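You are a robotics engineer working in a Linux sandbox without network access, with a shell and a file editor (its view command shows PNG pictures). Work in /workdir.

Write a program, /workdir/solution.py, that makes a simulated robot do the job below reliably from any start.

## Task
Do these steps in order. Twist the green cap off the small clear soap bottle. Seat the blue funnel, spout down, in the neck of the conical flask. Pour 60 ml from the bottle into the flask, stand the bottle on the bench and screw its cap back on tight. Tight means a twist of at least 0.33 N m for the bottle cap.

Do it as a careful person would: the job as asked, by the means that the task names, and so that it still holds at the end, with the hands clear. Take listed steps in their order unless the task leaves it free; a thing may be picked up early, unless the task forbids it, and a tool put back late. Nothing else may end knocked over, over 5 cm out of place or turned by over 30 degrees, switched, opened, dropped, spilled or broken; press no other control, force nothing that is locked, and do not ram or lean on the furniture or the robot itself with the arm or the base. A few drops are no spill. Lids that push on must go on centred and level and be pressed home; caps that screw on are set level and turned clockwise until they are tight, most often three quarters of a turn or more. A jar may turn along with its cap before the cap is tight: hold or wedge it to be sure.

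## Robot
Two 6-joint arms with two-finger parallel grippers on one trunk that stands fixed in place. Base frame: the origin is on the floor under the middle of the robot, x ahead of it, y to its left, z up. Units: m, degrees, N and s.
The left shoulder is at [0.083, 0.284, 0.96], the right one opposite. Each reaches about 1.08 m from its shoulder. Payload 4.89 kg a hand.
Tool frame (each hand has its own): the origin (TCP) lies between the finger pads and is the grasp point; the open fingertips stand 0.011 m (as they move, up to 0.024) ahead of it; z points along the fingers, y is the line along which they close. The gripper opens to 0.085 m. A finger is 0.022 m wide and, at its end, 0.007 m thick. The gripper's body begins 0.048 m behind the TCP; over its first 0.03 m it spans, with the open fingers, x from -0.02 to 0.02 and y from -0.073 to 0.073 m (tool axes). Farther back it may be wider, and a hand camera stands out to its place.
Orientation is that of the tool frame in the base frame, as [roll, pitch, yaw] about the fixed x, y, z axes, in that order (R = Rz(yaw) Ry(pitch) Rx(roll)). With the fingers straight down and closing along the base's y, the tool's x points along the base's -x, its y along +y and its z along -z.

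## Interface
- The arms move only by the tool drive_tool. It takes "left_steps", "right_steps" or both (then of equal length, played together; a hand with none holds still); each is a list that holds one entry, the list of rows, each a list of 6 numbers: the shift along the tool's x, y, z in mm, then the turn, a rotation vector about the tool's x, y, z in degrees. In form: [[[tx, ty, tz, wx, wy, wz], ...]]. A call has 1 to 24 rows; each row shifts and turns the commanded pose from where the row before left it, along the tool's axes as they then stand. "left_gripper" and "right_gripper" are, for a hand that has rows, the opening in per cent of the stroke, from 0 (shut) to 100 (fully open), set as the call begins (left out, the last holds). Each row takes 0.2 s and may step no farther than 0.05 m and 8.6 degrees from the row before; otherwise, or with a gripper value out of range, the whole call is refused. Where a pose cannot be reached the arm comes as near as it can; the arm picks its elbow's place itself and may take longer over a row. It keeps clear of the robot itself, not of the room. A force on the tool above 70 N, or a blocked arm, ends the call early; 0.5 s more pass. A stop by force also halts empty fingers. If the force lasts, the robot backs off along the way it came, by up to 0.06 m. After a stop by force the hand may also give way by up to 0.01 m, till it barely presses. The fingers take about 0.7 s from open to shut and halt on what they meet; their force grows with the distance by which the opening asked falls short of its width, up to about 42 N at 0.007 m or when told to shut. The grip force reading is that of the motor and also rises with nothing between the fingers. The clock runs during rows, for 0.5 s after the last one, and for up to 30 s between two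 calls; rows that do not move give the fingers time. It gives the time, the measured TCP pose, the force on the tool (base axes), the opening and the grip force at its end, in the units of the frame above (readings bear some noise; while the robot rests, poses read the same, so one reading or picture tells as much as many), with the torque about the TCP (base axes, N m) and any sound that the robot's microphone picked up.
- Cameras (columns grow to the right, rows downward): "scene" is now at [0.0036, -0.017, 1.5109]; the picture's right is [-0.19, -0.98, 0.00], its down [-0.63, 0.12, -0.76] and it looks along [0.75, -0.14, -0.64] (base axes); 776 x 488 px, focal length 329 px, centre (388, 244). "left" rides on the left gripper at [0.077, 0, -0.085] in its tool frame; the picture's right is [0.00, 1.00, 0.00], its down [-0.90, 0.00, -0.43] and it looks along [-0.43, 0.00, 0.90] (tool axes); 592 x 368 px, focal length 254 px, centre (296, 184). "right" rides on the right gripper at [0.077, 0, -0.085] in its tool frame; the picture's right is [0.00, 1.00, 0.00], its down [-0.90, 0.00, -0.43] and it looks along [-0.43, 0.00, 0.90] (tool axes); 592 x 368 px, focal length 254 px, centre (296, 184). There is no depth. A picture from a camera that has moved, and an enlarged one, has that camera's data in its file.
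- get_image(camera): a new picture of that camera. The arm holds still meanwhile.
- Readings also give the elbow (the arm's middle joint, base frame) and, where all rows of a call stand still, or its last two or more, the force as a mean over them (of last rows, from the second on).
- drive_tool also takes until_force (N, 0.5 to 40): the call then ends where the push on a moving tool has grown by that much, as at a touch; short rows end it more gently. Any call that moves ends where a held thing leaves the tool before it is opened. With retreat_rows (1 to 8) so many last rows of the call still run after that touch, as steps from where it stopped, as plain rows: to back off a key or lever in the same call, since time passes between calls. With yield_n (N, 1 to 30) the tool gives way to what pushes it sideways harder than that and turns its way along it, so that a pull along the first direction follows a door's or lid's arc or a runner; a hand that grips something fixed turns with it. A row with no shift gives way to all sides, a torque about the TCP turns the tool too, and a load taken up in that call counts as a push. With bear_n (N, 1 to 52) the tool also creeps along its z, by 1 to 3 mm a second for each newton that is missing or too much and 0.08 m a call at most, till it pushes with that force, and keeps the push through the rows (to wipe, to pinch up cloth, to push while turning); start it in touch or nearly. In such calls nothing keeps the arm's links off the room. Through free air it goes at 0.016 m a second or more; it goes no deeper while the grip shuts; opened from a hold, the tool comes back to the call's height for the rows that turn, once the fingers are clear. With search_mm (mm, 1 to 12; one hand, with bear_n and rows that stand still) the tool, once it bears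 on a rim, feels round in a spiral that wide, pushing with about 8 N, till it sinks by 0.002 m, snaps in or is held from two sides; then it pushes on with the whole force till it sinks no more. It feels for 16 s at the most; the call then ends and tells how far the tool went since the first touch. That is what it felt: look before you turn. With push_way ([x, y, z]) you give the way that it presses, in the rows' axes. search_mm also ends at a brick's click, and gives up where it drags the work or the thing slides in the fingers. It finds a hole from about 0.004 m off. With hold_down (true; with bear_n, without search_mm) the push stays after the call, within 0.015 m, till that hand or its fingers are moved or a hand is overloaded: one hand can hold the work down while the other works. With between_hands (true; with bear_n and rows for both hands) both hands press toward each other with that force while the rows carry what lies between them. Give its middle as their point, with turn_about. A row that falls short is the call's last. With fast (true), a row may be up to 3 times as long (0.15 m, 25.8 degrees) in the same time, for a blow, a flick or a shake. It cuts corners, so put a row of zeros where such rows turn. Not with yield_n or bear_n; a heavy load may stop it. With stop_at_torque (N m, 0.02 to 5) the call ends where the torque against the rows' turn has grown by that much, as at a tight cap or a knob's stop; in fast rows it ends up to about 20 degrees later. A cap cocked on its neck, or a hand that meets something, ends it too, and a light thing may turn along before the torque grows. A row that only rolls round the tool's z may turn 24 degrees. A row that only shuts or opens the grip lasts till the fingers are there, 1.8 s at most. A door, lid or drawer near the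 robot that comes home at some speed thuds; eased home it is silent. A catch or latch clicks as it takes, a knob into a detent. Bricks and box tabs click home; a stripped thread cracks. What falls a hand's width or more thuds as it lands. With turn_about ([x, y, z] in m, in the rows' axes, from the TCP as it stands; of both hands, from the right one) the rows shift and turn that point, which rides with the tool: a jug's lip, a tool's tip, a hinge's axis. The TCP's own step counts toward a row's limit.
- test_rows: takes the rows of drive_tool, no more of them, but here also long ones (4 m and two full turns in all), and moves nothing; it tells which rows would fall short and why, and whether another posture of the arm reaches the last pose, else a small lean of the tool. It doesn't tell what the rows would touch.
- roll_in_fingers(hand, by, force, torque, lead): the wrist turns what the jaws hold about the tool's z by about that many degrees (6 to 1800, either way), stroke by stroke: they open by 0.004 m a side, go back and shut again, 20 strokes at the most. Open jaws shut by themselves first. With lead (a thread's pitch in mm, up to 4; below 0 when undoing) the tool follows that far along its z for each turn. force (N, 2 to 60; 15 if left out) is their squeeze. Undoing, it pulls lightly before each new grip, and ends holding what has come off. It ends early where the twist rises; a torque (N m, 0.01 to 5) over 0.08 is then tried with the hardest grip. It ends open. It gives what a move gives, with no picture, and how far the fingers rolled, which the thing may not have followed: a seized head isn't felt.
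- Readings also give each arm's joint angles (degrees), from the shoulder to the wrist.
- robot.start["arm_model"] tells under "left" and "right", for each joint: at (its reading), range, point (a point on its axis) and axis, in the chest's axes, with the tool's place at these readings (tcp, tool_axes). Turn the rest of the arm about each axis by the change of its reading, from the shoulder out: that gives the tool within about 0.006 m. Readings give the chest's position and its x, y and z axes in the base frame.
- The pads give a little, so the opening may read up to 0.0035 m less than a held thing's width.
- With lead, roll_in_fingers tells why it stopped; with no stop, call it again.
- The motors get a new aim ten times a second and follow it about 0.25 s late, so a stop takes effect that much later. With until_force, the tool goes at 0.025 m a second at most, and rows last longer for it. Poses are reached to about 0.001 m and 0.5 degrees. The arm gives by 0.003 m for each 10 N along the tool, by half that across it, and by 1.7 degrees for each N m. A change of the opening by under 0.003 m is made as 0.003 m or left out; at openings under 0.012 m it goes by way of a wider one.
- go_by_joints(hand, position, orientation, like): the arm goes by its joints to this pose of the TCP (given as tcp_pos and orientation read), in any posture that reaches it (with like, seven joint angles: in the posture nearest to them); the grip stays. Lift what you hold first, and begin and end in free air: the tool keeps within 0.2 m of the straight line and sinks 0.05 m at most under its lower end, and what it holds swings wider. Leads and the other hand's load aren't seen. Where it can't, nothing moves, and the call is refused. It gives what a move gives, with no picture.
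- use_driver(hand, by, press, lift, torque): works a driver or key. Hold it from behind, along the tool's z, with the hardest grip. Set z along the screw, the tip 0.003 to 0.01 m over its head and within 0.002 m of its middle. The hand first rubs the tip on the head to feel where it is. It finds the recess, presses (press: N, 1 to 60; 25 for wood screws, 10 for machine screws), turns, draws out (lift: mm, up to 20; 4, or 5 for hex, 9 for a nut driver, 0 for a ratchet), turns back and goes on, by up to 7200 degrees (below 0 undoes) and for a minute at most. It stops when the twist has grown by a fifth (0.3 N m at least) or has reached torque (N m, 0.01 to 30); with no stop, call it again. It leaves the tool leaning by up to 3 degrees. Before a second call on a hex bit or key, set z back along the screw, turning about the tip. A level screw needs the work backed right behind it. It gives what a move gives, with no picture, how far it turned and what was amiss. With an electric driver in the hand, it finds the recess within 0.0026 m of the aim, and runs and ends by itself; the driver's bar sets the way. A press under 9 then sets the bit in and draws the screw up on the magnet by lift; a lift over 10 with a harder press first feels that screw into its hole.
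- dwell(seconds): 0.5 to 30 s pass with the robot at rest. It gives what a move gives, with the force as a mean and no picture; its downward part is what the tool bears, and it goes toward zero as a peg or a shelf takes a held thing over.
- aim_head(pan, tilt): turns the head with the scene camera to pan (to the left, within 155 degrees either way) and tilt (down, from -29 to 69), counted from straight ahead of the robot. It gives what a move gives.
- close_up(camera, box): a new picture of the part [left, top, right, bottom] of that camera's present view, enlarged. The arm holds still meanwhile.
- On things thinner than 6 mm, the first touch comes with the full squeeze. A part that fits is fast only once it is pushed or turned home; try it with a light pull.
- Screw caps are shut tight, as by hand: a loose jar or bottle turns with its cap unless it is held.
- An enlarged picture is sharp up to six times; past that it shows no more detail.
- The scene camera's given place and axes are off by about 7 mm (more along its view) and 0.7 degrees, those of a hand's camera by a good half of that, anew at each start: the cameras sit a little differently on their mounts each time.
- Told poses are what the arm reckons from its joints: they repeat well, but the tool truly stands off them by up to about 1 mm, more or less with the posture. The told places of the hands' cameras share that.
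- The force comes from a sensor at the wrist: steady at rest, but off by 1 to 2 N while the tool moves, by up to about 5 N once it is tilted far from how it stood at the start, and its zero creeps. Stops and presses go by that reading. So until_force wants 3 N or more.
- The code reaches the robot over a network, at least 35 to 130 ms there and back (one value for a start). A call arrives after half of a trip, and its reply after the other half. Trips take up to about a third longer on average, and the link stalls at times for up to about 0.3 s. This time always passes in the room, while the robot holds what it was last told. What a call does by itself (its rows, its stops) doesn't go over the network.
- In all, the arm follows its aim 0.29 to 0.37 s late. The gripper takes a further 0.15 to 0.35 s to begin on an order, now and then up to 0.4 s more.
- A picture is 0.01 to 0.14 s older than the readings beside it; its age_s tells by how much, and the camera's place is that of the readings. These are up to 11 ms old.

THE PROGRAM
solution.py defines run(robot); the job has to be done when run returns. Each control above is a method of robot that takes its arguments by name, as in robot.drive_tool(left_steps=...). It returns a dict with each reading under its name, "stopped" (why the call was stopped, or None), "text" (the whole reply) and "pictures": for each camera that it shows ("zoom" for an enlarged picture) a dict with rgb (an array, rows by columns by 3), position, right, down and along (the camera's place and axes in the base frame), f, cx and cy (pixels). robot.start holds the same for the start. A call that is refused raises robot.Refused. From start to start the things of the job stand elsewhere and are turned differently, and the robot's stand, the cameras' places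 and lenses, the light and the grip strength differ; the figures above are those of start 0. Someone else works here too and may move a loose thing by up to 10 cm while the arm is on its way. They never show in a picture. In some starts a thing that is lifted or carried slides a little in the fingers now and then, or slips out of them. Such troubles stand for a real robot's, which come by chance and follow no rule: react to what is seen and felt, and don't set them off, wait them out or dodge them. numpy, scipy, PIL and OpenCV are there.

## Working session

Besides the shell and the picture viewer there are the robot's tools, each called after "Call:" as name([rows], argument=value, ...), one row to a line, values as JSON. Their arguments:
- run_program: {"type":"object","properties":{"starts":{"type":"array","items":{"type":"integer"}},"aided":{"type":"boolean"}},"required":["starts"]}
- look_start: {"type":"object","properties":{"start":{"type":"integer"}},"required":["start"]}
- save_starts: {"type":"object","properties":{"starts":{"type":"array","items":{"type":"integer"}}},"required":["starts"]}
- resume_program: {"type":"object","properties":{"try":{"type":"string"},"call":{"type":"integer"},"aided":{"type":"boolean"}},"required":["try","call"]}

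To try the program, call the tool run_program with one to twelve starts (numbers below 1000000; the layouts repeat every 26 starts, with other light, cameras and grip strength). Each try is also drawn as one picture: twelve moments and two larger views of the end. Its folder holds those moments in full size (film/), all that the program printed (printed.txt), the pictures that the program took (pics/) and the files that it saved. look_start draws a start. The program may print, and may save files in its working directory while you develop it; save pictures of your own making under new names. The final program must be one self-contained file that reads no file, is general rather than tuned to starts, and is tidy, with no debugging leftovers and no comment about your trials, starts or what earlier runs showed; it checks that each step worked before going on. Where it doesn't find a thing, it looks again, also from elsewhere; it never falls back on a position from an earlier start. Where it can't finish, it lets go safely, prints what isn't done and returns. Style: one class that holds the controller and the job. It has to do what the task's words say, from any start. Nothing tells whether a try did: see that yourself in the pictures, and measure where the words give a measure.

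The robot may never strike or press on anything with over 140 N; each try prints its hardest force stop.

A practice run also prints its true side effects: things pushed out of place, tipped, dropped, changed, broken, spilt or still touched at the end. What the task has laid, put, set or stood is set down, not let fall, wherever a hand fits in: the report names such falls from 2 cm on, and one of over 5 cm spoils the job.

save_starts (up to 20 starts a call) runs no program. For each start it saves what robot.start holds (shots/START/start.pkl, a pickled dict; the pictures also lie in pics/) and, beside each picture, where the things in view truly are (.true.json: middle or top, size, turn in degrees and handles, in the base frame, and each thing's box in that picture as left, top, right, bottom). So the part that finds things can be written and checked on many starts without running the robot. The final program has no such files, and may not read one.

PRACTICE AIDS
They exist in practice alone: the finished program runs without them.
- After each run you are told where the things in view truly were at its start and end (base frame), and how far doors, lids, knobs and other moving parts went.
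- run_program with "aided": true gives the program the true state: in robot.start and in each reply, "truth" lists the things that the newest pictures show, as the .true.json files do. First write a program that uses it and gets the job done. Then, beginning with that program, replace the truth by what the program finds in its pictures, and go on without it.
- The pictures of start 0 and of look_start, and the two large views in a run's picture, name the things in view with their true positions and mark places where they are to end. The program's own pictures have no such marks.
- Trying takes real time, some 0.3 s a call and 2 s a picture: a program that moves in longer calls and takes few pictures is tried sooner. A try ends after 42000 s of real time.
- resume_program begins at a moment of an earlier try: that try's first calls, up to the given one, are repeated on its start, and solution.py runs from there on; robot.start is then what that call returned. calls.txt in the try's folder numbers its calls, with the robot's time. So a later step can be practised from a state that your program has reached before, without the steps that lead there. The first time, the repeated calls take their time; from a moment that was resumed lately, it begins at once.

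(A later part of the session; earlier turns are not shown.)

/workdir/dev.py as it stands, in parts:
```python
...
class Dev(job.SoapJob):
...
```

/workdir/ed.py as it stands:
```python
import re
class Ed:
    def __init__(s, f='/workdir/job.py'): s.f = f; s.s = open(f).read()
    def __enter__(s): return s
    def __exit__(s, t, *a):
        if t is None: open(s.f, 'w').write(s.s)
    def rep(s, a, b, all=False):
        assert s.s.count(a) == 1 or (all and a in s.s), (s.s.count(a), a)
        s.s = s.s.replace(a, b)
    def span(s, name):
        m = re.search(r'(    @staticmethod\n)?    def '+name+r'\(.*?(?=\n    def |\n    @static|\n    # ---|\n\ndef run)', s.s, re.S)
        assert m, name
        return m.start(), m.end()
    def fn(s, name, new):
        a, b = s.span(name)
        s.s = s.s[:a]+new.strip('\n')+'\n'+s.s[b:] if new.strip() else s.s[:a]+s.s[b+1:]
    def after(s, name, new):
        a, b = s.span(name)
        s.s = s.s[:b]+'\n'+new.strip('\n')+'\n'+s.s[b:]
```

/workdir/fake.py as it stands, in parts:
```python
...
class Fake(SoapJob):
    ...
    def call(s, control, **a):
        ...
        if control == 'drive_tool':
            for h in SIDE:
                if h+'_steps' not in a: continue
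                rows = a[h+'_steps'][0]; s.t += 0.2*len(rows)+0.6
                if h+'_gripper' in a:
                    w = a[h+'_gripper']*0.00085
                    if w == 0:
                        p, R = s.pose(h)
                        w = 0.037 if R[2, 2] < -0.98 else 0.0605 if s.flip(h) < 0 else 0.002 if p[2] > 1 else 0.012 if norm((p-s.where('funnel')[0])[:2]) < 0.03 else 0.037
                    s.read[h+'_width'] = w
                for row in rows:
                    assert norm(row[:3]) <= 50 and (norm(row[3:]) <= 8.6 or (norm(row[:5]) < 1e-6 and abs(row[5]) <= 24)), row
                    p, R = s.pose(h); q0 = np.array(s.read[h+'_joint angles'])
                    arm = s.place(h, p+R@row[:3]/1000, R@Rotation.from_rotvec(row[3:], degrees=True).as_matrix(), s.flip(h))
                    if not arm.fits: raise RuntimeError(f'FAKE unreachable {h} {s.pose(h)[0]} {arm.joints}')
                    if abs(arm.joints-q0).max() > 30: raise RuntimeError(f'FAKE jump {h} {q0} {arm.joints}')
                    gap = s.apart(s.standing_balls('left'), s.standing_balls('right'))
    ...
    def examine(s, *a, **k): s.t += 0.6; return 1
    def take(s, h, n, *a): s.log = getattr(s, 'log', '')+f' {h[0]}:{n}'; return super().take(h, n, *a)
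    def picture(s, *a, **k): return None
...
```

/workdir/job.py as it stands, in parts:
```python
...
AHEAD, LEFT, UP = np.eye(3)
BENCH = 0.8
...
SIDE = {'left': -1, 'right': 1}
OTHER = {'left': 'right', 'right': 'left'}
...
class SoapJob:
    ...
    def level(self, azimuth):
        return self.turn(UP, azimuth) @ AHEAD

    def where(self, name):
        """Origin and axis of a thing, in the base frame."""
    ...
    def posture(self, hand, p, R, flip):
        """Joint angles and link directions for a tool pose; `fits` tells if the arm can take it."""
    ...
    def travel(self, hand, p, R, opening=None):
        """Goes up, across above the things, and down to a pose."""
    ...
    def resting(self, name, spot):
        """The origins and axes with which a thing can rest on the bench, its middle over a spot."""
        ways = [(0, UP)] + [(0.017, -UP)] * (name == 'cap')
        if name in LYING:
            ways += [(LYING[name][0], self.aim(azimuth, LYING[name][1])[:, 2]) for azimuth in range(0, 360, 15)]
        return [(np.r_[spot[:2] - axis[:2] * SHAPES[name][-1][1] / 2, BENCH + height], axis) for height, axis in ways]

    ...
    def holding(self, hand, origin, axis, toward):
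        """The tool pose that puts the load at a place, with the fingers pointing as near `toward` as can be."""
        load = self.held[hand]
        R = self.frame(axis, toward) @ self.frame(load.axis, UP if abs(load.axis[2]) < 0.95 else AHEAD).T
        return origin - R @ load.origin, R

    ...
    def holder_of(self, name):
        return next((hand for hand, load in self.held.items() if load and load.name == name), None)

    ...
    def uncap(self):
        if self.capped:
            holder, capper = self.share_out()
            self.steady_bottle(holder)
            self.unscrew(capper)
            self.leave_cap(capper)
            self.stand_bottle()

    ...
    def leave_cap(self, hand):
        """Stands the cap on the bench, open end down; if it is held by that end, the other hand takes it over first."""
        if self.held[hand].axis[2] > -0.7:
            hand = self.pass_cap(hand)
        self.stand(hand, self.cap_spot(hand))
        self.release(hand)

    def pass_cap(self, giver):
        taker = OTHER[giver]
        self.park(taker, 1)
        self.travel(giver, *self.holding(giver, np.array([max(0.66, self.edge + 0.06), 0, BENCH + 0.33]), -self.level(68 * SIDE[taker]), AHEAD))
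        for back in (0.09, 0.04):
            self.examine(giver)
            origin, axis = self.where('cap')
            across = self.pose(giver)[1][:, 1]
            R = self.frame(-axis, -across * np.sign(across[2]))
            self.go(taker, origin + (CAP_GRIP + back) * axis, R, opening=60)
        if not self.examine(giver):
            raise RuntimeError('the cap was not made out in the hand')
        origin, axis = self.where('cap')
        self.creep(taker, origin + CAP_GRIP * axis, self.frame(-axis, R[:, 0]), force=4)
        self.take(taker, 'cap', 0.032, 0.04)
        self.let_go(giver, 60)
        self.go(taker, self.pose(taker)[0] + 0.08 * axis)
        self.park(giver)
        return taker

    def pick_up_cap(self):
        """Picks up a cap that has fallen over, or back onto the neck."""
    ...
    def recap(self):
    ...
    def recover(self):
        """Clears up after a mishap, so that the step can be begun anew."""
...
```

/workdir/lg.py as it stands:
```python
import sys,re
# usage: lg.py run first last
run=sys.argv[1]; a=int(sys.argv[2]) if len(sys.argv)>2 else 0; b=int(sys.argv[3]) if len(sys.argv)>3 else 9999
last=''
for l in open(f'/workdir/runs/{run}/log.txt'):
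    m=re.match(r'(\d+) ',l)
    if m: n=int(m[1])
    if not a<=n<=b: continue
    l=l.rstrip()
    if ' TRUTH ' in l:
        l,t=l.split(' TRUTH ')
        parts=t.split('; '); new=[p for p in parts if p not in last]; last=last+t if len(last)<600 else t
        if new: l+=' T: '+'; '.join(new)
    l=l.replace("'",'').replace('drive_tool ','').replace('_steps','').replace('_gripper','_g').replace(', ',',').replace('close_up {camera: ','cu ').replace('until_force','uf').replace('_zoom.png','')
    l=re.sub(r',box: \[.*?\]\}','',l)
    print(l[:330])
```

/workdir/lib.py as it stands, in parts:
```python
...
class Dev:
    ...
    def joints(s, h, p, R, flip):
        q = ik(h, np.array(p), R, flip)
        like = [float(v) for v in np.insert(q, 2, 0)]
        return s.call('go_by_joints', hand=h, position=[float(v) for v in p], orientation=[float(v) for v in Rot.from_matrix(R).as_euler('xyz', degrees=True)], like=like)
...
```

```bash
cd /workdir; cat > t2.py <<'E'
from fake import *
# cap lying in various ways, planning only
bad=0;tot=0
for n in range(26):
  rng=np.random.default_rng(n)
  for trial in range(3):
    f=Fake(n); 
    try: f.uncap()
    except RuntimeError as e: print(n,'uncap',e); break
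    spot=f.where('cap')[0]+np.r_[rng.uniform(-0.04,0.04,2),0]
    ways=f.resting('cap',spot); o,a=ways[1] if trial==0 else ways[rng.integers(2,len(ways))]
    f.things['cap']=(o,a); f.fallen['cap']=(o[2]-BENCH,a); tot+=1
    try:
        f.pick_up_cap(); f.leave_cap(f.holder_of('cap'))
    except RuntimeError as e:
        bad+=1; print(n,trial,'FAIL',e,o,a,round(f.edge,2),[x.name for x in traceback.extract_tb(e.__traceback__)][1:5])
print(bad,tot)
E
timeout 560 python t2.py
```

```text
0 0 FAIL the left fingers shut to 0.0020 m, not on the cap [ 0.899 -0.418  0.817] [-0. -0. -1.] 0.75 ['leave_cap', 'pass_cap', 'take', 'take']
0 1 FAIL the left fingers shut to 0.0020 m, not on the cap [ 0.847 -0.446  0.818] [0.5   0.866 0.   ] 0.75 ['leave_cap', 'pass_cap', 'take', 'take']
0 2 FAIL the left fingers shut to 0.0020 m, not on the cap [ 0.919 -0.383  0.818] [ 0.259 -0.966  0.   ] 0.75 ['leave_cap', 'pass_cap', 'take', 'take']
1 0 FAIL the left fingers shut to 0.0020 m, not on the cap [ 0.866 -0.344  0.817] [-0. -0. -1.] 0.69 ['leave_cap', 'pass_cap', 'take', 'take']
1 1 FAIL the left fingers shut to 0.0020 m, not on the cap [ 0.834 -0.352  0.818] [0.259 0.966 0.   ] 0.69 ['leave_cap', 'pass_cap', 'take', 'take']
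1 2 FAIL the left fingers shut to 0.0020 m, not on the cap [ 0.861 -0.362  0.818] [-0.259  0.966  0.   ] 0.69 ['leave_cap', 'pass_cap', 'take', 'take']
2 0 FAIL the right fingers shut to 0.0020 m, not on the cap [0.66  0.324 0.817] [-0. -0. -1.] 0.62 ['leave_cap', 'pass_cap', 'take', 'take']
2 1 FAIL the right fingers shut to 0.0020 m, not on the cap [0.708 0.3   0.818] [-0.5    0.866  0.   ] 0.62 ['leave_cap', 'pass_cap', 'take', 'take']
2 2 FAIL the right fingers shut to 0.0020 m, not on the cap [0.705 0.319 0.818] [-0.866 -0.5    0.   ] 0.62 ['leave_cap', 'pass_cap', 'take', 'take']
3 0 FAIL the left fingers shut to 0.0020 m, not on the cap [ 0.841 -0.401  0.817] [-0. -0. -1.] 0.69 ['leave_cap', 'pass_cap', 'take', 'take']
3 1 FAIL the left fingers shut to 0.0020 m, not on the cap [ 0.89  -0.373  0.818] [1. 0. 0.] 0.69 ['leave_cap', 'pass_cap', 'take', 'take']
3 2 FAIL the left fingers shut to 0.0020 m, not on the cap [ 0.861 -0.386  0.818] [0.866 0.5   0.   ] 0.69 ['leave_cap', 'pass_cap', 'take', 'take']
4 0 FAIL the right fingers shut to 0.0020 m, not on the cap [0.763 0.281 0.817] [-0. -0. -1.] 0.63 ['leave_cap', 'pass_cap', 'take', 'take']
4 1 FAIL the right fingers shut to 0.0020 m, not on the cap [0.773 0.242 0.818] [-0.866  0.5    0.   ] 0.63 ['leave_cap', 'pass_cap', 'take', 'take']
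4 2 FAIL the right fingers shut to 0.0020 m, not on the cap [0.725 0.308 0.818] [-0.866 -0.5    0.   ] 0.63 ['leave_cap', 'pass_cap', 'take', 'take']
5 0 FAIL the left fingers shut to 0.0020 m, not on the cap [ 0.806 -0.095  0.817] [-0. -0. -1.] 0.62 ['leave_cap', 'pass_cap', 'take', 'take']
5 1 FAIL the right fingers shut to 0.0020 m, not on the cap [ 0.775 -0.135  0.818] [ 0.966 -0.259  0.   ] 0.62 ['leave_cap', 'pass_cap', 'take', 'take']
5 2 FAIL the right fingers shut to 0.0020 m, not on the cap [ 0.764 -0.13   0.818] [0.966 0.259 0.   ] 0.62 ['leave_cap', 'pass_cap', 'take', 'take']
6 0 FAIL the right fingers shut to 0.0020 m, not on the cap [ 0.819 -0.273  0.817] [-0. -0. -1.] 0.62 ['leave_cap', 'pass_cap', 'take', 'take']
6 1 FAIL the left fingers shut to 0.0020 m, not on the cap [ 0.813 -0.274  0.818] [-0.866  0.5    0.   ] 0.62 ['leave_cap', 'pass_cap', 'take', 'take']
6 2 FAIL the right fingers shut to 0.0020 m, not on the cap [ 0.818 -0.244  0.818] [ 0.966 -0.259  0.   ] 0.62 ['leave_cap', 'pass_cap', 'take', 'take']
7 0 FAIL no free way for the left arm [0.866 0.232 0.817] [-0. -0. -1.] 0.62 ['leave_cap', 'pass_cap', 'travel']
7 1 FAIL the right fingers shut to 0.0020 m, not on the cap [0.87  0.176 0.818] [0.966 0.259 0.   ] 0.62 ['leave_cap', 'pass_cap', 'take', 'take']
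7 2 FAIL the right fingers shut to 0.0020 m, not on the cap [0.888 0.152 0.818] [-0.259  0.966  0.   ] 0.62 ['leave_cap', 'pass_cap', 'take', 'take']
8 0 FAIL the left fingers shut to 0.0020 m, not on the cap [ 0.743 -0.041  0.817] [-0. -0. -1.] 0.64 ['leave_cap', 'pass_cap', 'take', 'take']
8 1 FAIL the right fingers shut to 0.0020 m, not on the cap [ 0.749 -0.051  0.818] [-0.707 -0.707  0.   ] 0.64 ['leave_cap', 'pass_cap', 'take', 'take']
8 2 FAIL the right fingers shut to 0.0020 m, not on the cap [ 0.744 -0.078  0.818] [ 0.5   -0.866  0.   ] 0.64 ['leave_cap', 'pass_cap', 'take', 'take']
9 0 FAIL the right fingers shut to 0.0020 m, not on the cap [ 0.748 -0.237  0.817] [-0. -0. -1.] 0.66 ['leave_cap', 'pass_cap', 'take', 'take']
9 1 FAIL the left fingers shut to 0.0020 m, not on the cap [ 0.732 -0.192  0.818] [-0.707 -0.707  0.   ] 0.66 ['leave_cap', 'pass_cap', 'take', 'take']
9 2 FAIL the right fingers shut to 0.0020 m, not on the cap [ 0.753 -0.183  0.818] [-0.259 -0.966  0.   ] 0.66 ['leave_cap', 'pass_cap', 'take', 'take']
10 0 FAIL no free way for the right arm [ 0.9   -0.243  0.817] [-0. -0. -1.] 0.66 ['leave_cap', 'pass_cap', 'travel']
10 1 FAIL the left fingers shut to 0.0020 m, not on the cap [ 0.888 -0.24   0.818] [ 0.259 -0.966  0.   ] 0.66 ['leave_cap', 'pass_cap', 'take', 'take']
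10 2 FAIL the left fingers shut to 0.0020 m, not on the cap [ 0.843 -0.205  0.818] [-1.  0.  0.] 0.66 ['leave_cap', 'pass_cap', 'take', 'take']
11 0 FAIL the left fingers shut to 0.0020 m, not on the cap [ 0.772 -0.34   0.817] [-0. -0. -1.] 0.74 ['leave_cap', 'pass_cap', 'take', 'take']
11 1 FAIL the left fingers shut to 0.0020 m, not on the cap [ 0.818 -0.38   0.818] [-0.966  0.259  0.   ] 0.74 ['leave_cap', 'pass_cap', 'take', 'take']
11 2 FAIL the left fingers shut to 0.0020 m, not on the cap [ 0.83  -0.38   0.818] [0.707 0.707 0.   ] 0.74 ['leave_cap', 'pass_cap', 'take', 'take']
12 0 FAIL the right fingers shut to 0.0020 m, not on the cap [0.719 0.416 0.817] [-0. -0. -1.] 0.68 ['leave_cap', 'pass_cap', 'take', 'take']
12 1 FAIL the right fingers shut to 0.0020 m, not on the cap [0.722 0.357 0.818] [-0.966 -0.259  0.   ] 0.68 ['leave_cap', 'pass_cap', 'take', 'take']
12 2 FAIL the right fingers shut to 0.0020 m, not on the cap [0.722 0.386 0.818] [-0.5    0.866  0.   ] 0.68 ['leave_cap', 'pass_cap', 'take', 'take']
13 0 FAIL the left fingers shut to 0.0020 m, not on the cap [ 0.885 -0.212  0.817] [-0. -0. -1.] 0.62 ['leave_cap', 'pass_cap', 'take', 'take']
13 1 FAIL the left fingers shut to 0.0020 m, not on the cap [ 0.877 -0.266  0.818] [0.5   0.866 0.   ] 0.62 ['leave_cap', 'pass_cap', 'take', 'take']
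13 2 FAIL the left fingers shut to 0.0020 m, not on the cap [ 0.884 -0.233  0.818] [0.966 0.259 0.   ] 0.62 ['leave_cap', 'pass_cap', 'take', 'take']
14 0 FAIL no free way for the left arm [0.871 0.249 0.817] [-0. -0. -1.] 0.63 ['leave_cap', 'pass_cap', 'travel']
14 1 FAIL the right fingers shut to 0.0020 m, not on the cap [0.865 0.281 0.818] [-0.5    0.866  0.   ] 0.63 ['leave_cap', 'pass_cap', 'take', 'take']
14 2 FAIL the right fingers shut to 0.0020 m, not on the cap [0.855 0.287 0.818] [-0.707 -0.707  0.   ] 0.63 ['leave_cap', 'pass_cap', 'take', 'take']
15 0 FAIL the left fingers shut to 0.0020 m, not on the cap [ 0.788 -0.075  0.817] [-0. -0. -1.] 0.67 ['leave_cap', 'pass_cap', 'take', 'take']
15 1 FAIL the left fingers shut to 0.0020 m, not on the cap [ 0.768 -0.141  0.818] [-0.866  0.5    0.   ] 0.67 ['leave_cap', 'pass_cap', 'take', 'take']
15 2 FAIL the left fingers shut to 0.0020 m, not on the cap [ 0.753 -0.08   0.818] [-0.966 -0.259  0.   ] 0.67 ['leave_cap', 'pass_cap', 'take', 'take']
16 0 FAIL the right fingers shut to 0.0020 m, not on the cap [ 0.732 -0.046  0.817] [-0. -0. -1.] 0.67 ['leave_cap', 'pass_cap', 'take', 'take']
16 1 FAIL the right fingers shut to 0.0020 m, not on the cap [ 0.686 -0.052  0.818] [1. 0. 0.] 0.67 ['leave_cap', 'pass_cap', 'take', 'take']
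16 2 FAIL the right fingers shut to 0.0020 m, not on the cap [ 0.696 -0.006  0.818] [-0.866 -0.5    0.   ] 0.67 ['leave_cap', 'pass_cap', 'take', 'take']
17 0 FAIL the left fingers shut to 0.0020 m, not on the cap [ 0.862 -0.367  0.817] [-0. -0. -1.] 0.63 ['leave_cap', 'pass_cap', 'take', 'take']
17 1 FAIL the left fingers shut to 0.0020 m, not on the cap [ 0.83  -0.351  0.818] [1. 0. 0.] 0.63 ['leave_cap', 'pass_cap', 'take', 'take']
17 2 FAIL the left fingers shut to 0.0020 m, not on the cap [ 0.823 -0.354  0.818] [0.259 0.966 0.   ] 0.63 ['leave_cap', 'pass_cap', 'take', 'take']
18 0 FAIL the right fingers shut to 0.0020 m, not on the cap [0.737 0.397 0.817] [-0. -0. -1.] 0.69 ['leave_cap', 'pass_cap', 'take', 'take']
18 1 FAIL the right fingers shut to 0.0020 m, not on the cap [0.719 0.349 0.818] [ 0.966 -0.259  0.   ] 0.69 ['leave_cap', 'pass_cap', 'take', 'take']
18 2 FAIL the right fingers shut to 0.0020 m, not on the cap [0.742 0.394 0.818] [ 0.966 -0.259  0.   ] 0.69 ['leave_cap', 'pass_cap', 'take', 'take']
19 0 FAIL the right fingers shut to 0.0020 m, not on the cap [ 0.712 -0.146  0.817] [-0. -0. -1.] 0.66 ['leave_cap', 'pass_cap', 'take', 'take']
19 1 FAIL the left fingers shut to 0.0020 m, not on the cap [ 0.707 -0.219  0.818] [-0.866  0.5    0.   ] 0.66 ['leave_cap', 'pass_cap', 'take', 'take']
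19 2 FAIL the left fingers shut to 0.0020 m, not on the cap [ 0.738 -0.166  0.818] [-0.259  0.966  0.   ] 0.66 ['leave_cap', 'pass_cap', 'take', 'take']
20 0 FAIL the right fingers shut to 0.0020 m, not on the cap [ 0.722 -0.063  0.817] [-0. -0. -1.] 0.64 ['leave_cap', 'pass_cap', 'take', 'take']
20 1 FAIL the left fingers shut to 0.0020 m, not on the cap [ 0.708 -0.066  0.818] [0.259 0.966 0.   ] 0.64 ['leave_cap', 'pass_cap', 'take', 'take']
20 2 FAIL the left fingers shut to 0.0020 m, not on the cap [ 0.712 -0.098  0.818] [-0.707  0.707  0.   ] 0.64 ['leave_cap', 'pass_cap', 'take', 'take']
21 0 FAIL the right fingers shut to 0.0020 m, not on the cap [0.743 0.308 0.817] [-0. -0. -1.] 0.66 ['leave_cap', 'pass_cap', 'take', 'take']
21 1 FAIL the right fingers shut to 0.0020 m, not on the cap [0.74  0.259 0.818] [-0.259  0.966  0.   ] 0.66 ['leave_cap', 'pass_cap', 'take', 'take']
21 2 FAIL the right fingers shut to 0.0020 m, not on the cap [0.765 0.3   0.818] [-0.707 -0.707  0.   ] 0.66 ['leave_cap', 'pass_cap', 'take', 'take']
22 0 FAIL the right fingers shut to 0.0020 m, not on the cap [ 0.779 -0.164  0.817] [-0. -0. -1.] 0.73 ['leave_cap', 'pass_cap', 'take', 'take']
22 1 FAIL the right fingers shut to 0.0020 m, not on the cap [ 0.749 -0.128  0.818] [1. 0. 0.] 0.73 ['leave_cap', 'pass_cap', 'take', 'take']
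22 2 FAIL the left fingers shut to 0.0020 m, not on the cap [ 0.837 -0.114  0.818] [-0.966  0.259  0.   ] 0.73 ['leave_cap', 'pass_cap', 'take', 'take']
23 0 FAIL the right fingers shut to 0.0020 m, not on the cap [0.77  0.271 0.817] [-0. -0. -1.] 0.57 ['leave_cap', 'pass_cap', 'take', 'take']
23 1 FAIL the right fingers shut to 0.0020 m, not on the cap [0.717 0.225 0.818] [0.866 0.5   0.   ] 0.57 ['leave_cap', 'pass_cap', 'take', 'take']
23 2 FAIL the right fingers shut to 0.0020 m, not on the cap [0.788 0.242 0.818] [-0.707 -0.707  0.   ] 0.57 ['leave_cap', 'pass_cap', 'take', 'take']
24 0 FAIL the right fingers shut to 0.0020 m, not on the cap [ 0.728 -0.068  0.817] [-0. -0. -1.] 0.68 ['leave_cap', 'pass_cap', 'take', 'take']
24 1 FAIL the left fingers shut to 0.0020 m, not on the cap [ 0.754 -0.065  0.818] [-0.707  0.707  0.   ] 0.68 ['leave_cap', 'pass_cap', 'take', 'take']
24 2 FAIL the right fingers shut to 0.0020 m, not on the cap [ 0.756 -0.028  0.818] [-0.966 -0.259  0.   ] 0.68 ['leave_cap', 'pass_cap', 'take', 'take']
25 0 FAIL the right fingers shut to 0.0020 m, not on the cap [ 0.703 -0.2    0.817] [-0. -0. -1.] 0.67 ['leave_cap', 'pass_cap', 'take', 'take']
25 1 FAIL FAKE arms 0.001 [ 0.701 -0.177  0.818] [0.707 0.707 0.   ] 0.67 ['pick_up_cap', 'reach_for', 'travel', 'follow']
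25 2 FAIL the right fingers shut to 0.0020 m, not on the cap [ 0.697 -0.121  0.818] [1. 0. 0.] 0.67 ['leave_cap', 'pass_cap', 'take', 'take']
78 78
```

```bash
cd /workdir; python - <<'E'
from ed import *
with Ed('/workdir/fake.py') as e:
    e.rep("w = 0.037 if R[2, 2] < -0.98 else","w = 0.037 if R[2, 2] < -0.98 or s.taking == 'cap' else")
    e.rep("def take(s, h, n, *a): s.log","def take(s, h, n, *a): s.taking = n; s.log")
E
sed -i 's/for trial in range(3)/for trial in range(4)/' t2.py; timeout 560 python t2.py | tail -30
```

```text
7 0 FAIL no free way for the left arm [0.866 0.232 0.817] [-0. -0. -1.] 0.62 ['leave_cap', 'pass_cap', 'travel']
10 0 FAIL no free way for the right arm [ 0.9   -0.243  0.817] [-0. -0. -1.] 0.66 ['leave_cap', 'pass_cap', 'travel']
14 0 FAIL no free way for the left arm [0.871 0.249 0.817] [-0. -0. -1.] 0.63 ['leave_cap', 'pass_cap', 'travel']
25 1 FAIL FAKE arms 0.001 [ 0.701 -0.177  0.818] [0.707 0.707 0.   ] 0.67 ['pick_up_cap', 'reach_for', 'travel', 'follow']
4 104
```

```bash
cd /workdir; cat > t3.py <<'E'
from fake import *
for n in (7,10,14):
    rng=np.random.default_rng(n)
    f=Fake(n); f.uncap()
    spot=f.where('cap')[0]+np.r_[rng.uniform(-0.04,0.04,2),0]
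    o,a=f.resting('cap',spot)[1]
    f.things['cap']=(o,a); f.fallen['cap']=(o[2]-BENCH,a)
    f.pick_up_cap(); g=f.holder_of('cap'); t=OTHER[g]; print(n,g,f.held[g],f.read[g+'_joint angles'])
    for x in (0.62,0.68,0.75):
        p,R=f.holding(g, np.array([x, 0, BENCH + 0.33]), -f.level(68 * SIDE[t]), AHEAD); a=f.posture(g,p,R,1); print(a.fits,a.joints.round(),R[:,2].round(2))
print(f.model['left']['range'])
E
python t3.py
```

```text
7 left namespace(name='cap', origin=array([ 0.   , -0.   ,  0.013]), axis=array([ 0.423, -0.   ,  0.906]), width=0.037) [np.float64(-1.5301245404312505), np.float64(47.36642967102103), np.float64(0.0), np.float64(78.79748474109071), np.float64(144.50728153885865), np.float64(72.71233112348615), np.float64(-41.869269366830785)]
False [  3.  38.   0.  94. 222.   6.  90.] [ 0.05 -1.    0.  ]
False [  3.  45.   0.  82. 216.   6.  90.] [ 0.05 -1.    0.  ]
False [  3.  53.   0.  66. 208.   6.  90.] [ 0.05 -1.    0.  ]
10 right namespace(name='cap', origin=array([-0.   ,  0.   ,  0.013]), axis=array([0.423, 0.   , 0.906]), width=0.037) [np.float64(4.490114773652347), np.float64(51.15721497183334), np.float64(0.0), np.float64(72.95938048263373), np.float64(148.5849766144656), np.float64(95.29376622690467), np.float64(11.461215712231928)]
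False [  3.  38.   0.  94. 222.   6.  90.] [0.05 1.   0.  ]
False [  3.  45.   0.  82. 216.   6.  90.] [0.05 1.   0.  ]
False [  3.  53.   0.  66. 208.   6.  90.] [0.05 1.   0.  ]
14 left namespace(name='cap', origin=array([ 0.   , -0.   ,  0.013]), axis=array([ 0.423, -0.   ,  0.906]), width=0.037) [np.float64(6.908396660923012), np.float64(49.42163211613023), np.float64(0.0), np.float64(75.43345359815487), np.float64(145.7591242461223), np.float64(104.03100304032066), np.float64(32.40621198803728)]
False [  3.  38.   0.  94. 222.   6.  90.] [ 0.05 -1.    0.  ]
False [  3.  45.   0.  82. 216.   6.  90.] [ 0.05 -1.    0.  ]
False [  3.  53.   0.  66. 208.   6.  90.] [ 0.05 -1.    0.  ]
[[-170.0, 170.0], [-95.0, 112.0], [0.0, 0.0], [2.0, 164.0], [-66.0, 273.0], [-170.0, 170.0], [-175.0, 175.0]]
```

```bash
cd /workdir; python - <<'E'
from ed import *
with Ed() as e:
    e.rep('''        self.travel(giver, *self.holding(giver, np.array([max(0.66, self.edge + 0.06), 0, BENCH + 0.33]), -self.level(68 * SIDE[taker]), AHEAD))
''','''        spot = np.array([max(0.66, self.edge + 0.06), 0, BENCH + 0.33])
        self.travel(giver, *self.holding(giver, spot, -self.level(68 * SIDE[taker]), AHEAD - UP))
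''')
E
timeout 560 python t2.py | tail -30
cat > solution.py <<'E'
import sys; sys.path.insert(0, '/workdir')
from dev import *
def run(robot):
    j=Dev(robot,'/workdir/runs/024_start24/state_fail_67.pkl'); j.read=robot.start
    for k in range(3):
        try:
            j.recover(); j.recap(); break
        except RuntimeError as e: print(e)
E
```

```text
25 1 FAIL FAKE arms 0.001 [ 0.701 -0.177  0.818] [0.707 0.707 0.   ] 0.67 ['pick_up_cap', 'reach_for', 'travel', 'follow']
1 104
```

Call:
resume_program(try="024_start24", call=67, aided=true)

```text
start 24: the program ran to its end; ended at 337 s after 121 calls; force stops 0; side effects: none; picture: runs/026_start24/film.png
truly, at the start (base frame, m): soap bottle middle [0.88, 0.23, 0.869], turned 17.0 degrees; funnel middle [0.9, -0.166, 0.862], turned 164.0 degrees; conical flask middle [1.042, 0.129, 0.867], turned -60.0 degrees
truly, at the end (base frame, m): soap bottle middle [0.735, 0.099, 0.869], turned 11.0 degrees; funnel middle [0.9, -0.166, 0.862], turned 164.0 degrees; conical flask middle [1.042, 0.129, 0.867], turned -60.0 degrees; bottle cap middle [0.735, 0.099, 0.932], turned -73.0 degrees
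truly, parts that move: heat press tester power switch turns from -7 (shut) to 7 (open) degrees: -7 at the start, -7 to -7 on the way, -7 at the end; heat press tester start button slides from 0 (shut) to 4 (open) mm: -0 at the start, -0 to -0 on the way, -0 at the end; heat press tester heat dial turns from 0 (shut) to 160 (open) degrees: 0 at the start, 0 to 0 on the way, 0 at the end
```

```bash
cd /workdir; python lg.py 026_start24 | cut -c1-230 | head -120
```

```text
68 dwell {seconds: 1.5}
69 {right: 2,right_g: 100} t=115.0 p=[0.7533,-0.0597,0.8478] F=[0.6,-0.1,-0.7] T=[-0.01,0.08,0.0] w=0.0853/0.0 q=[65.1,111.7,91.0,-9.3]
70 {right: 16} t=118.8 p=[0.5502,-0.3595,1.2004] F=[2.7,2.7,1.1] T=[-0.41,0.29,-0.13] w=0.0853/0.1 q=[118.9,125.6,50.9,-47.4]
71 {left: 2,left_g: 100} t=120.3 p=[0.7325,0.1013,0.8628] F=[0.3,0.1,-5.1] T=[-0.3,-0.51,-0.04] w=0.0848/0.0 q=[104.9,45.0,-74.5,-1.6]
72 {left: 15} t=123.9 p=[0.5494,0.3593,1.2004] F=[-0.1,-0.6,-4.6] T=[-0.22,-0.48,0.05] w=0.0848/0.0 q=[107.9,-22.3,-38.9,-19.6]
73 cu left -> 087 T: bottle [0.736,0.099,0.869] y10.0 t0; funnel [0.9,-0.166,0.862] y164.0 t0; flask [1.042,0.129,0.867] y-60.0 t0
73    # confirm left bottle [0.7351 0.098  0.8   ] 0.78 0.0005
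74 cu scene -> 088
75 cu left -> 089
76 cu right -> 090
76    # refine cap [ 0.0005 -0.0003 -0.0008] 0.1 [0.09 0.09 0.17]
77 cu scene -> 091
78 cu scene -> 092
79 cu left -> 094
80 cu right -> 095
80    # refine cap [-0.0004  0.0003 -0.0018] 2.08 [0.66 0.52 1.  ]
80    # refine cap [ 0.0013 -0.      0.0011] 0.0 [0.98]
80    # hollow scene 0.7 0.98 8.7
80    # refine cap [0.0001 0.0006 0.0028] 0.0 [0.79]
80    # hollow left 0.72 0.79 9.8
80    # refine cap [ 0.0013  0.002  -0.0034] 0.0 [1.]
80    # hollow right 0.65 1.0 8.8
81 {right: 12,right_g: 70} t=144.8 p=[0.6872,-0.0571,0.982] F=[1.9,1.5,1.4] T=[-0.33,0.27,-0.06] w=0.0593/0.0 q=[102.0,159.5,82.7,-10.8]
82 cu right -> 097 T: cap [0.731,-0.034,0.809] y-120.0 t180
82    # confirm right funnel [ 0.9088 -0.168   0.8   ] 0.9 -0.0013
83 cu right -> 098
83    # confirm right bottle [0.7355 0.0993 0.8   ] 0.85 0.0006
84 cu right -> 099
84    # confirm right cap [ 0.731  -0.0336  0.817 ] 1.0 0.0002
85 {right: 4} t=146.6 p=[0.6896,-0.057,0.8851] F=[1.5,0.9,1.0] T=[-0.22,0.21,-0.01] w=0.0593/0.2 q=[105.7,172.5,82.1,-10.8]
86 cu right -> 101
86    # confirm right cap [ 0.7321 -0.0334  0.817 ] 1.0 0.0004
87 {right: 15,uf: 4} t=150.4 p=[0.7246,-0.0379,0.827] F=[1.7,1.1,1.3] T=[-0.27,0.25,-0.02] w=0.0593/0.1 q=[98.9,175.3,83.1,-10.2]
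88 cu right -> 104
88    # confirm right cap [ 0.7324 -0.0337  0.817 ] 1.0 0.0006
89 {right: 2} t=151.5 p=[0.7258,-0.0371,0.8279] F=[2.0,0.7,1.2] T=[-0.21,0.28,-0.01] w=0.0593/0.0 q=[98.6,175.0,83.1,-10.2]
90 {right: 2,right_g: 0} t=154.0 p=[0.726,-0.0373,0.8276] F=[1.7,1.3,1.0] T=[-0.28,0.22,-0.04] w=0.0372/47.3 q=[98.7,175.4,83.1,-10.3]
91 go_by_joints {hand: left} t=157.7 p=[0.5499,0.3599,1.2] F=[-0.6,-0.6,-3.5] T=[-0.15,-0.29,0.09] w=0.0848/0.1 q=[119.0,125.6,50.5,-47.7]
92 {right: 24} t=163.2 p=[0.7307,-0.0161,1.1165] F=[1.6,0.9,-0.7] T=[-0.11,0.11,0.2] w=0.0372/47.1 q=[83.1,133.4,33.0,49.8]
93 {right: 4} t=164.6 p=[0.7322,-0.0127,1.1345] F=[1.6,1.0,-1.6] T=[-0.02,0.1,0.18] w=0.0372/46.8 q=[79.8,125.5,25.9,59.7]
94 cu scene -> 111 T: cap [0.729,0.006,1.129] y-158.0 t90
95 cu left -> 112
96 cu right -> 113
96    # refine cap [-0.0007  0.0019  0.0005] 0.1 [0.38 0.96 0.97]
96    # examine cap [-0.0006  0.0004 -0.0005] 0.1 0.95
96    #    err [1.  0.2 0.7] tilt 89.9 true 90
97 {left: 16,left_g: 60} t=169.5 p=[0.6895,0.1047,1.1285] F=[0.1,1.4,-5.3] T=[-0.66,-0.15,-0.09] w=0.0507/0.1 q=[98.8,224.3,17.8,46.4]
98 cu scene -> 115
99 cu left -> 116
100 cu right -> 117
100    # refine cap [ 0.0002  0.0021 -0.0013] 0.4 [0.4  0.88 0.99]
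100    # examine cap [-0.0002 -0.0001  0.0004] 0.4 0.92
100    #    err [0.5 0.4 0.7] tilt 90.3 true 90
101 {left: 2,left_g: 60} t=171.3 p=[0.7087,0.059,1.1299] F=[0.0,1.4,-5.2] T=[-0.65,-0.11,-0.08] w=0.0507/0.1 q=[92.5,222.5,22.0,47.6]
102 cu scene -> 119 T: cap [0.729,0.005,1.129] y-158.0 t90
103 cu left -> 120
104 cu right -> 121 T: cap [0.729,0.006,1.129] y-158.0 t90
104    # refine cap [-0.0001  0.0015 -0.0006] 0.2 [0.37 0.95 1.  ]
104    # examine cap [ 0.0001 -0.0001 -0.0003] 0.2 0.91
104    #    err [0.4 0.4 0.6] tilt 90.2 true 90
105 {left: 8,uf: 4} t=174.4 p=[0.723,0.0215,1.1287] F=[-0.2,1.1,-4.9] T=[-0.61,-0.12,-0.05] w=0.0507/0.1 q=[88.2,220.3,26.2,47.5]
106 {left: 2,left_g: 0} t=176.0 p=[0.723,0.0218,1.1292] F=[-0.8,0.4,-4.0] T=[-0.66,-0.09,0.0] w=0.0377/47.9 q=[88.3,220.6,26.5,47.5]
107 {right: 2,right_g: 60} t=177.4 p=[0.7317,-0.0125,1.1348] F=[2.1,1.1,-1.5] T=[-0.02,0.14,0.26] w=0.0512/0.2 q=[79.9,125.7,25.9,59.7]
108 {left: 3} t=178.7 p=[0.6921,0.0962,1.1292] F=[0.4,0.9,-4.7] T=[-0.56,-0.13,-0.1] w=0.0377/48.3 q=[97.7,225.3,18.9,47.7]
109 {right: 18} t=182.9 p=[0.5497,-0.3603,1.1999] F=[3.2,1.6,1.4] T=[-0.36,0.41,-0.03] w=0.0512/0.1 q=[119.1,125.6,50.6,-47.5]
110 {right: 2,right_g: 100} t=184.4 p=[0.5498,-0.3603,1.1998] F=[2.9,1.4,1.5] T=[-0.33,0.37,-0.01] w=0.0853/0.1 q=[119.1,125.6,50.6,-47.4]
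111 {left: 3} t=185.6 p=[0.6921,0.0958,1.1373] F=[-0.2,0.8,-5.1] T=[-0.63,-0.13,-0.04] w=0.0377/48.3 q=[97.4,224.3,18.9,47.8]
112 cu left -> 131 T: cap [0.698,0.08,1.137] y-158.0 t90
113 cu right -> 132
113    # refine cap [ 0.0021 -0.0004  0.0012] 1.29 [0.94 0.39]
113    # examine cap [0.0001 0.0003 0.0011] 1.3 0.86
113    #    err [ 1.4 -0.4  0.5] tilt 89.4 true 90
114 {left: 24} t=191.6 p=[0.7177,0.2009,1.0513] F=[-1.1,-0.1,-1.6] T=[-0.09,-0.14,0.11] w=0.0377/47.2 q=[92.0,122.9,59.4,9.8]
115 {left: 14} t=195.1 p=[0.7324,0.2607,1.0011] F=[-0.3,0.0,0.8] T=[-0.02,-0.05,0.01] w=0.0377/48.2 q=[77.7,106.1,90.0,-11.3]
116 cu left -> 136 T: cap [0.733,0.26,0.983] y-133.0 t1
116    # confirm left bottle [0.7376 0.1006 0.8   ] 0.69 0.0009
117 {left: 5} t=196.8 p=[0.7321,0.2595,0.8514] F=[0.1,-0.1,0.2] T=[0.0,0.03,0.01] w=0.0377/47.9 q=[88.5,125.3,90.0,-11.2]
118 cu scene -> 138 T: cap [0.732,0.259,0.833] y-133.0 t1
119 cu left -> 139
119    # refine cap [ 0.0001 -0.0003 -0.0004] 0.95 [0.93 0.97]
119    # examine cap [-0.0002 -0.0004  0.0004] 0.9 0.84
119    #    err [1.1 0.4 0.3] tilt 1.0 true 1
120 {left: 7,uf: 4} t=199.4 p=[0.7321,0.2603,0.8309] F=[0.1,-0.1,0.6] T=[0.01,0.03,0.01] w=0.0377/47.9 q=[88.8,126.7,90.5,-11.1]
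121 {left: 20,uf: 4} t=201.5 p=[0.7321,0.2602,0.8267] F=[0.1,0.1,1.4] T=[-0.03,0.03,0.02] w=0.0377/47.9 q=[88.4,126.4,90.5,-11.1] >> ["stopped in row 7 (left hand): the force on the tool changed by as much as was asked; the comman
122 {left: 2,left_g: 100} t=203.5 p=[0.732,0.2602,0.8268] F=[0.0,0.0,0.7] T=[0.0,0.02,0.01] w=0.0848/0.1 q=[88.4,126.4,90.5,-11.1]
123 {left: 13} t=206.8 p=[0.5488,0.3588,1.1996] F=[-0.3,-0.3,-3.5] T=[-0.17,-0.28,0.03] w=0.0848/0.1 q=[119.3,126.1,50.9,-46.9]
123    # STATE recover_123 at call 123
124 cu left -> 145 T: cap [0.732,0.259,0.809] y-134.0 t0
124    # confirm left cap [0.7341 0.2591 0.8   ] 1.0 0.0001
125 cu left -> 146
125    # confirm left bottle [0.7394 0.0983 0.8   ] 0.88 0.0008
126 {left: 9,left_g: 70} t=210.1 p=[0.6874,0.2702,0.9817] F=[-0.4,-0.2,-2.0] T=[-0.03,-0.14,0.02] w=0.0601/0.1 q=[115.4,163.4,81.3,-13.2]
127 cu left -> 148
127    # confirm left bottle [0.7389 0.0989 0.8   ] 0.94 0.0007
128 cu left -> 149
128    # confirm left cap [0.7335 0.2597 0.8   ] 1.0 0.0005
129 {left: 4} t=211.8 p=[0.6875,0.27,0.8846] F=[-0.4,-0.3,-1.7] T=[-0.03,-0.12,0.02] w=0.0601/0.1 q=[119.9,178.8,81.1,-12.5]
130 cu left -> 151
130    # confirm left cap [0.7336 0.2597 0.8   ] 1.0 0.0009
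131 {left: 14,uf: 4} t=215.3 p=[0.7266,0.2622,0.8278] F=[-0.5,-0.1,-1.5] T=[-0.05,-0.12,0.01] w=0.0601/0.1 q=[113.9,183.6,81.8,-11.6]
132 cu left -> 153
132    # confirm left cap [0.7329 0.2602 0.8   ] 1.0 0.0008
133 {left: 2} t=216.5 p=[0.7265,0.2611,0.8276] F=[0.1,-0.1,-1.5] T=[-0.03,-0.04,0.02] w=0.0601/0.1 q=[113.6,182.7,82.3,-11.7]
134 {left: 2,left_g: 0} t=218.2 p=[0.7265,0.2611,0.8276] F=[0.0,0.0,-1.3] T=[-0.04,-0.06,0.01] w=0.0377/47.3 q=[113.6,182.7,82.3,-11.7]
135 {left: 8} t=220.4 p=[0.7261,0.2612,1.0018] F=[-0.4,-0.1,-2.9] T=[-0.06,-0.21,0.01] w=0.0377/47.9 q=[107.3,158.1,82.3,-11.7]
136 cu scene -> 158 T: cap [0.732,0.259,0.983] y-134.0 t0
137 cu left -> 159
137    # refine cap [-0.0004 -0.      0.0001] 0.88 [0.86 1.  ]
137    # examine cap [ 0.0001 -0.0001 -0.0002] 0.9 0.76
137    #    err [ 0.6  0.6 -0.2] tilt 0.9 true 0
138 {left: 13} t=224.2 p=[0.7269,-0.0562,1.0016] F=[-0.5,0.4,-2.1] T=[-0.14,-0.12,0.0] w=0.0377/47.7 q=[82.0,148.8,83.6,-10.1]
139 cu left -> 161 T: cap [0.731,-0.06,0.983] y-157.0 t1
139    # confirm left funnel [ 0.9134 -0.1696  0.8   ] 0.63 0.0001
140 cu right -> 162
140    # confirm right bottle [0.7315 0.0972 0.8   ] 0.77 0.0001
141 {left: 5} t=226.1 p=[0.7271,-0.0555,0.8531] F=[-0.7,-0.2,-2.3] T=[-0.09,-0.16,0.05] w=0.0377/47.6 q=[87.8,165.5,83.5,-10.1]
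142 cu scene -> 164 T: cap [0.731,-0.06,0.834] y-157.0 t1
143 cu left -> 165 T: cap [0.731,-0.059,0.834] y-157.0 t1
143    # refine cap [ 0.0011 -0.0005  0.0009] 1.57 [0.62 1.  ]
143    # examine cap [-0.0002  0.0003  0.0001] 0.5 0.71
```

View /workdir/runs/026_start24/film.png

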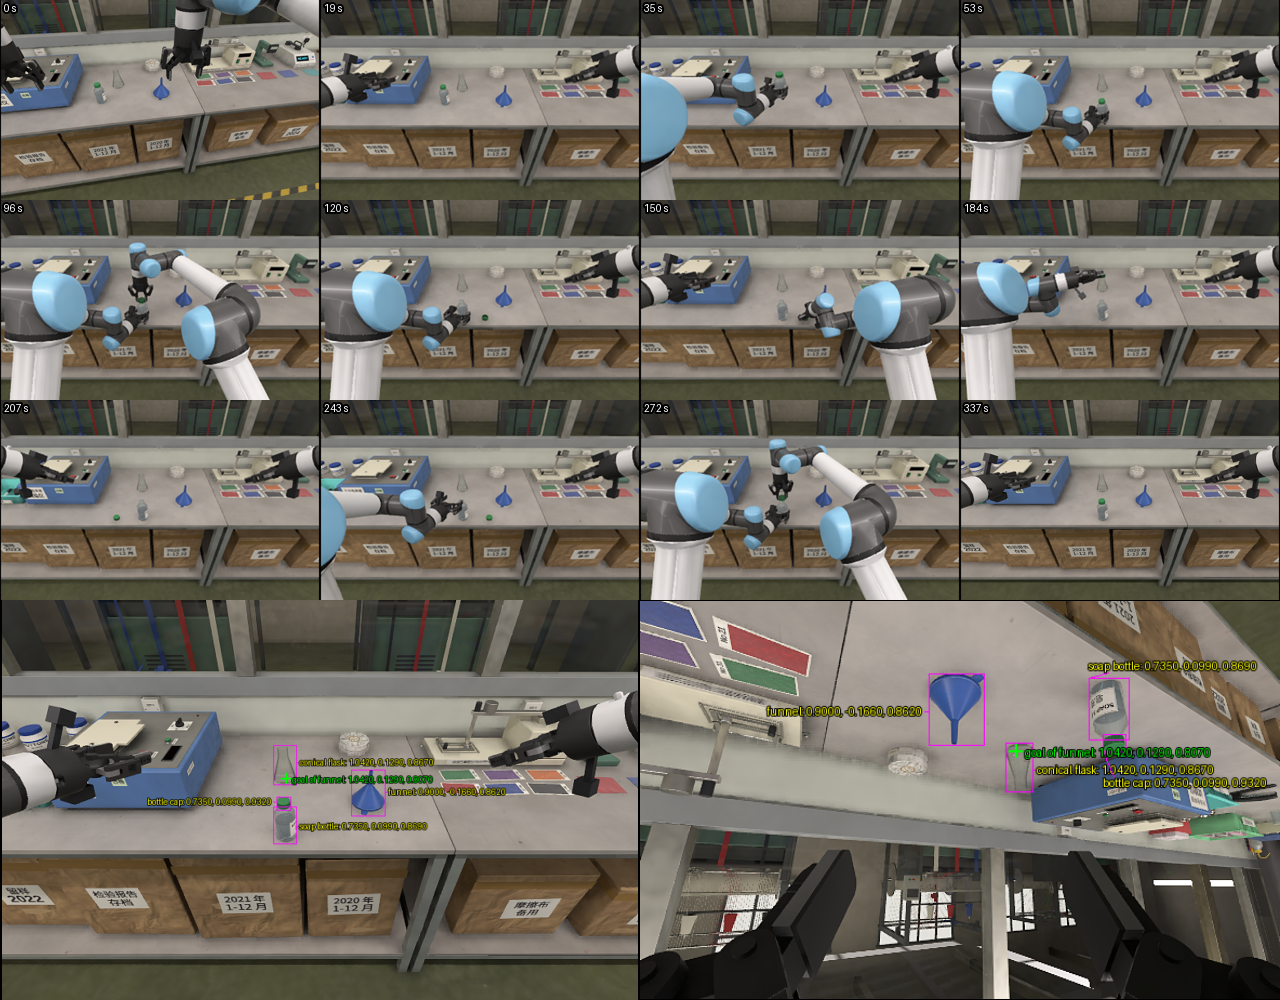

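```bash
cd /workdir; python lg.py 024_start18 | tail -14 | cut -c1-250; grep -n TROUBLE runs/024_start14/log.txt | cut -c1-250; n=$(grep TROUBLE runs/024_start14/log.txt | head -1 | cut -d' ' -f1); python lg.py 024_start14 $((n-14)) $((n+16)) | cut -c1-250
```

```text
231    # confirm right bottle [0.7513 0.2075 0.8   ] 0.59 0.0
232 cu left -> 257
232    # confirm left cap [0.751  0.3768 0.8   ] 0.26 0.0
233 cu right -> 258
233    # confirm right cap [0.7489 0.387  0.8   ] 1.0 0.0002
234 {left: 5} t=251.6 p=[0.8584,0.2566,0.9188] F=[0.9,-1.5,0.7] T=[0.04,0.15,0.18] w=0.0053/42.7 q=[55.8,110.0,132.7,-169.7]
235 cu scene -> 260 T: funnel [0.89,0.287,0.838] y-15.0 t116
236 cu left -> 261
237 cu right -> 262
237    # refine funnel [-0.0008 -0.0004 -0.0043] 1.79 [0.15 0.92 0.73]
237    # examine funnel [-0.0031  0.0015  0.0063] 3.0 0.38
237    #    err [-11.4  -4.    9.1] tilt 115.4 true 116
238 {left: 6,uf: 4} t=254.2 p=[0.8627,0.2518,0.9105] F=[1.1,-1.3,1.6] T=[0.13,0.13,0.2] w=0.0053/43.0 q=[54.0,109.1,134.6,-172.9] >> ["stopped in row 6 (left hand): the force on the tool changed by as much as was asked; the commanded pose now lies on
239 {left: 2,left_g: 100} t=256.3 p=[0.8626,0.2527,0.9093] F=[0.4,-1.8,0.4] T=[0.12,0.09,0.14] w=0.0853/0.1 q=[54.2,109.2,134.0,-173.1]
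67:45    # TROUBLE uncap RuntimeError('the bottle found nothing to rest on') ['uncap:1247', 'steady_bottle:1208', 'stand:1131', 'touch_down:1076']
31 {right: 14,uf: 4} t=29.8 p=[0.6789,0.2967,0.8625] F=[-1.1,0.8,-1.2] T=[0.03,-0.2,-0.2] w=0.0851/0.0 q=[60.0,21.4,-78.9,-1.8]
32 cu right -> 036 T: bottle [0.683,0.301,0.869] y30.0 t0; funnel [0.809,-0.254,0.862] y23.0 t0; flask [0.702,0.081,0.867] y-107.0 t0; cap [0.683,0.301,0.932] y30.0 t0
32    # confirm right cap [0.6829 0.301  0.9228] 1.0 0.001
33 {right: 2,right_g: 0} t=32.0 p=[0.679,0.2975,0.8629] F=[-0.4,0.5,-0.2] T=[0.01,-0.07,-0.12] w=0.0611/44.6 q=[59.9,21.3,-79.0,-1.7]
34 {right: 8} t=34.4 p=[0.6795,0.297,1.037] F=[-0.5,1.1,-3.2] T=[0.04,-0.19,-0.21] w=0.0611/44.2 q=[51.2,3.1,-78.9,-1.8]
35 cu scene -> 039 T: bottle [0.683,0.302,1.043] y30.0 t0; cap [0.683,0.302,1.106] y30.0 t0
36 cu left -> 040
37 cu right -> 041
37    # refine bottle [-0.001  -0.0001 -0.0002] 0.35 [0.7  0.76 0.77]
37    # examine bottle [-0.0046 -0.0003  0.0013] 0.3 0.27
37    #    err [ 0.   0.2 -4.6] tilt 0.4 true 0
38 {right: 3} t=36.5 p=[0.6929,0.2952,1.0411] F=[0.0,0.7,-3.2] T=[0.05,-0.18,-0.09] w=0.0611/44.9 q=[48.4,1.5,-79.3,-1.0]
39 cu left -> 044 T: bottle [0.697,0.3,1.047] y29.0 t1; cap [0.697,0.299,1.111] y29.0 t1
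39    # confirm left flask [0.6954 0.0875 0.8   ] 0.51 0.0001
40 {right: 5} t=38.4 p=[0.6935,0.2951,0.8924] F=[-0.6,0.5,-2.8] T=[0.01,-0.15,-0.12] w=0.0611/44.7 q=[57.4,18.2,-79.3,-1.3]
41 cu scene -> 046 T: bottle [0.697,0.299,0.899] y29.0 t0; cap [0.697,0.299,0.962] y29.0 t0
42 cu left -> 047
43 cu right -> 048
43    # refine bottle [ 0.001  -0.0014 -0.0005] 0.46 [0.58 0.82 0.74]
43    # examine bottle [-0.0342  0.0017  0.0062] 0.5 0.26
43    #    err [  2.4   1.3 -39.8] tilt 0.8 true 0
44 {right: 5,uf: 4} t=40.9 p=[0.6918,0.2951,0.9068] F=[0.1,0.5,-3.0] T=[0.04,-0.15,-0.05] w=0.0611/44.3 q=[56.6,15.6,-79.4,-1.5]
45 {right: 20,uf: 4} t=45.6 p=[0.6916,0.2948,0.886] F=[-0.3,1.0,-2.9] T=[0.0,-0.16,-0.14] w=0.0611/44.0 q=[57.0,16.9,-79.4,-1.2]
45    # TROUBLE uncap RuntimeError(the bottle found nothing to rest on) [uncap:1247,steady_bottle:1208,stand:1131,touch_down:1076]
45    # STATE fail_45 at call 45
46 dwell {seconds: 1.5}
47 {left: 2,left_g: 100} t=48.7 p=[0.5494,0.3604,1.2001] F=[-0.3,0.7,-3.5] T=[-0.25,-0.4,-0.03] w=0.0851/0.1 q=[119.2,125.9,50.7,-47.7]
48 {right: 2,right_g: 100} t=50.2 p=[0.6916,0.2948,0.8863] F=[-0.3,0.1,-0.6] T=[-0.01,-0.12,-0.06] w=0.0851/0.0 q=[57.0,16.9,-79.4,-1.2]
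49 {right: 22} t=55.6 p=[0.5509,-0.3608,1.2] F=[-0.3,0.9,-0.3] T=[-0.08,-0.11,-0.16] w=0.0851/0.0 q=[107.8,-22.2,-38.6,-19.7]
49    # STATE recover_49 at call 49
50 cu left -> 057 T: bottle [0.694,0.298,0.869] y29.0 t0; cap [0.694,0.298,0.932] y29.0 t0
50    # confirm left cap [0.6931 0.2998 0.9228] 1.0 0.0014
51 {right: 19,right_g: 100} t=60.6 p=[0.6434,0.2433,0.9991] F=[0.0,0.5,-0.2] T=[-0.04,-0.1,-0.05] w=0.0851/0.1 q=[71.7,15.8,-78.0,-1.5]
52 cu left -> 060
52    # confirm left flask [0.6998 0.0839 0.8   ] 0.42 0.0
53 get_image {camera: right} -> 061_right.png
54 cu right -> 062
54    # confirm right flask [0.779  0.2481 0.8   ] 0.21 -0.0002
55 get_image {camera: left} -> 063_left.png
56 cu left -> 064
56    # confirm left flask [ 0.8091 -0.0967  0.8   ] 0.11 0.0
57 cu right -> 065
57    # confirm right cap [0.6938 0.2981 0.9228] 1.0 0.0005
58 {right: 5} t=63.4 p=[0.6447,0.242,0.8711] F=[-0.4,0.5,0.0] T=[-0.08,-0.06,-0.07] w=0.0851/0.3 q=[76.5,29.6,-77.8,-1.5]
59 cu right -> 067
59    # confirm right cap [0.6929 0.297  0.9228] 1.0 0.0008
60 {right: 14,uf: 4} t=67.0 p=[0.6901,0.2935,0.8632] F=[-0.6,1.0,-0.9] T=[0.01,-0.17,-0.15] w=0.0851/0.0 q=[58.8,21.2,-79.0,-1.4]
61 cu right -> 070
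61    # confirm right cap [0.6937 0.2986 0.9228] 0.99 0.0013
```

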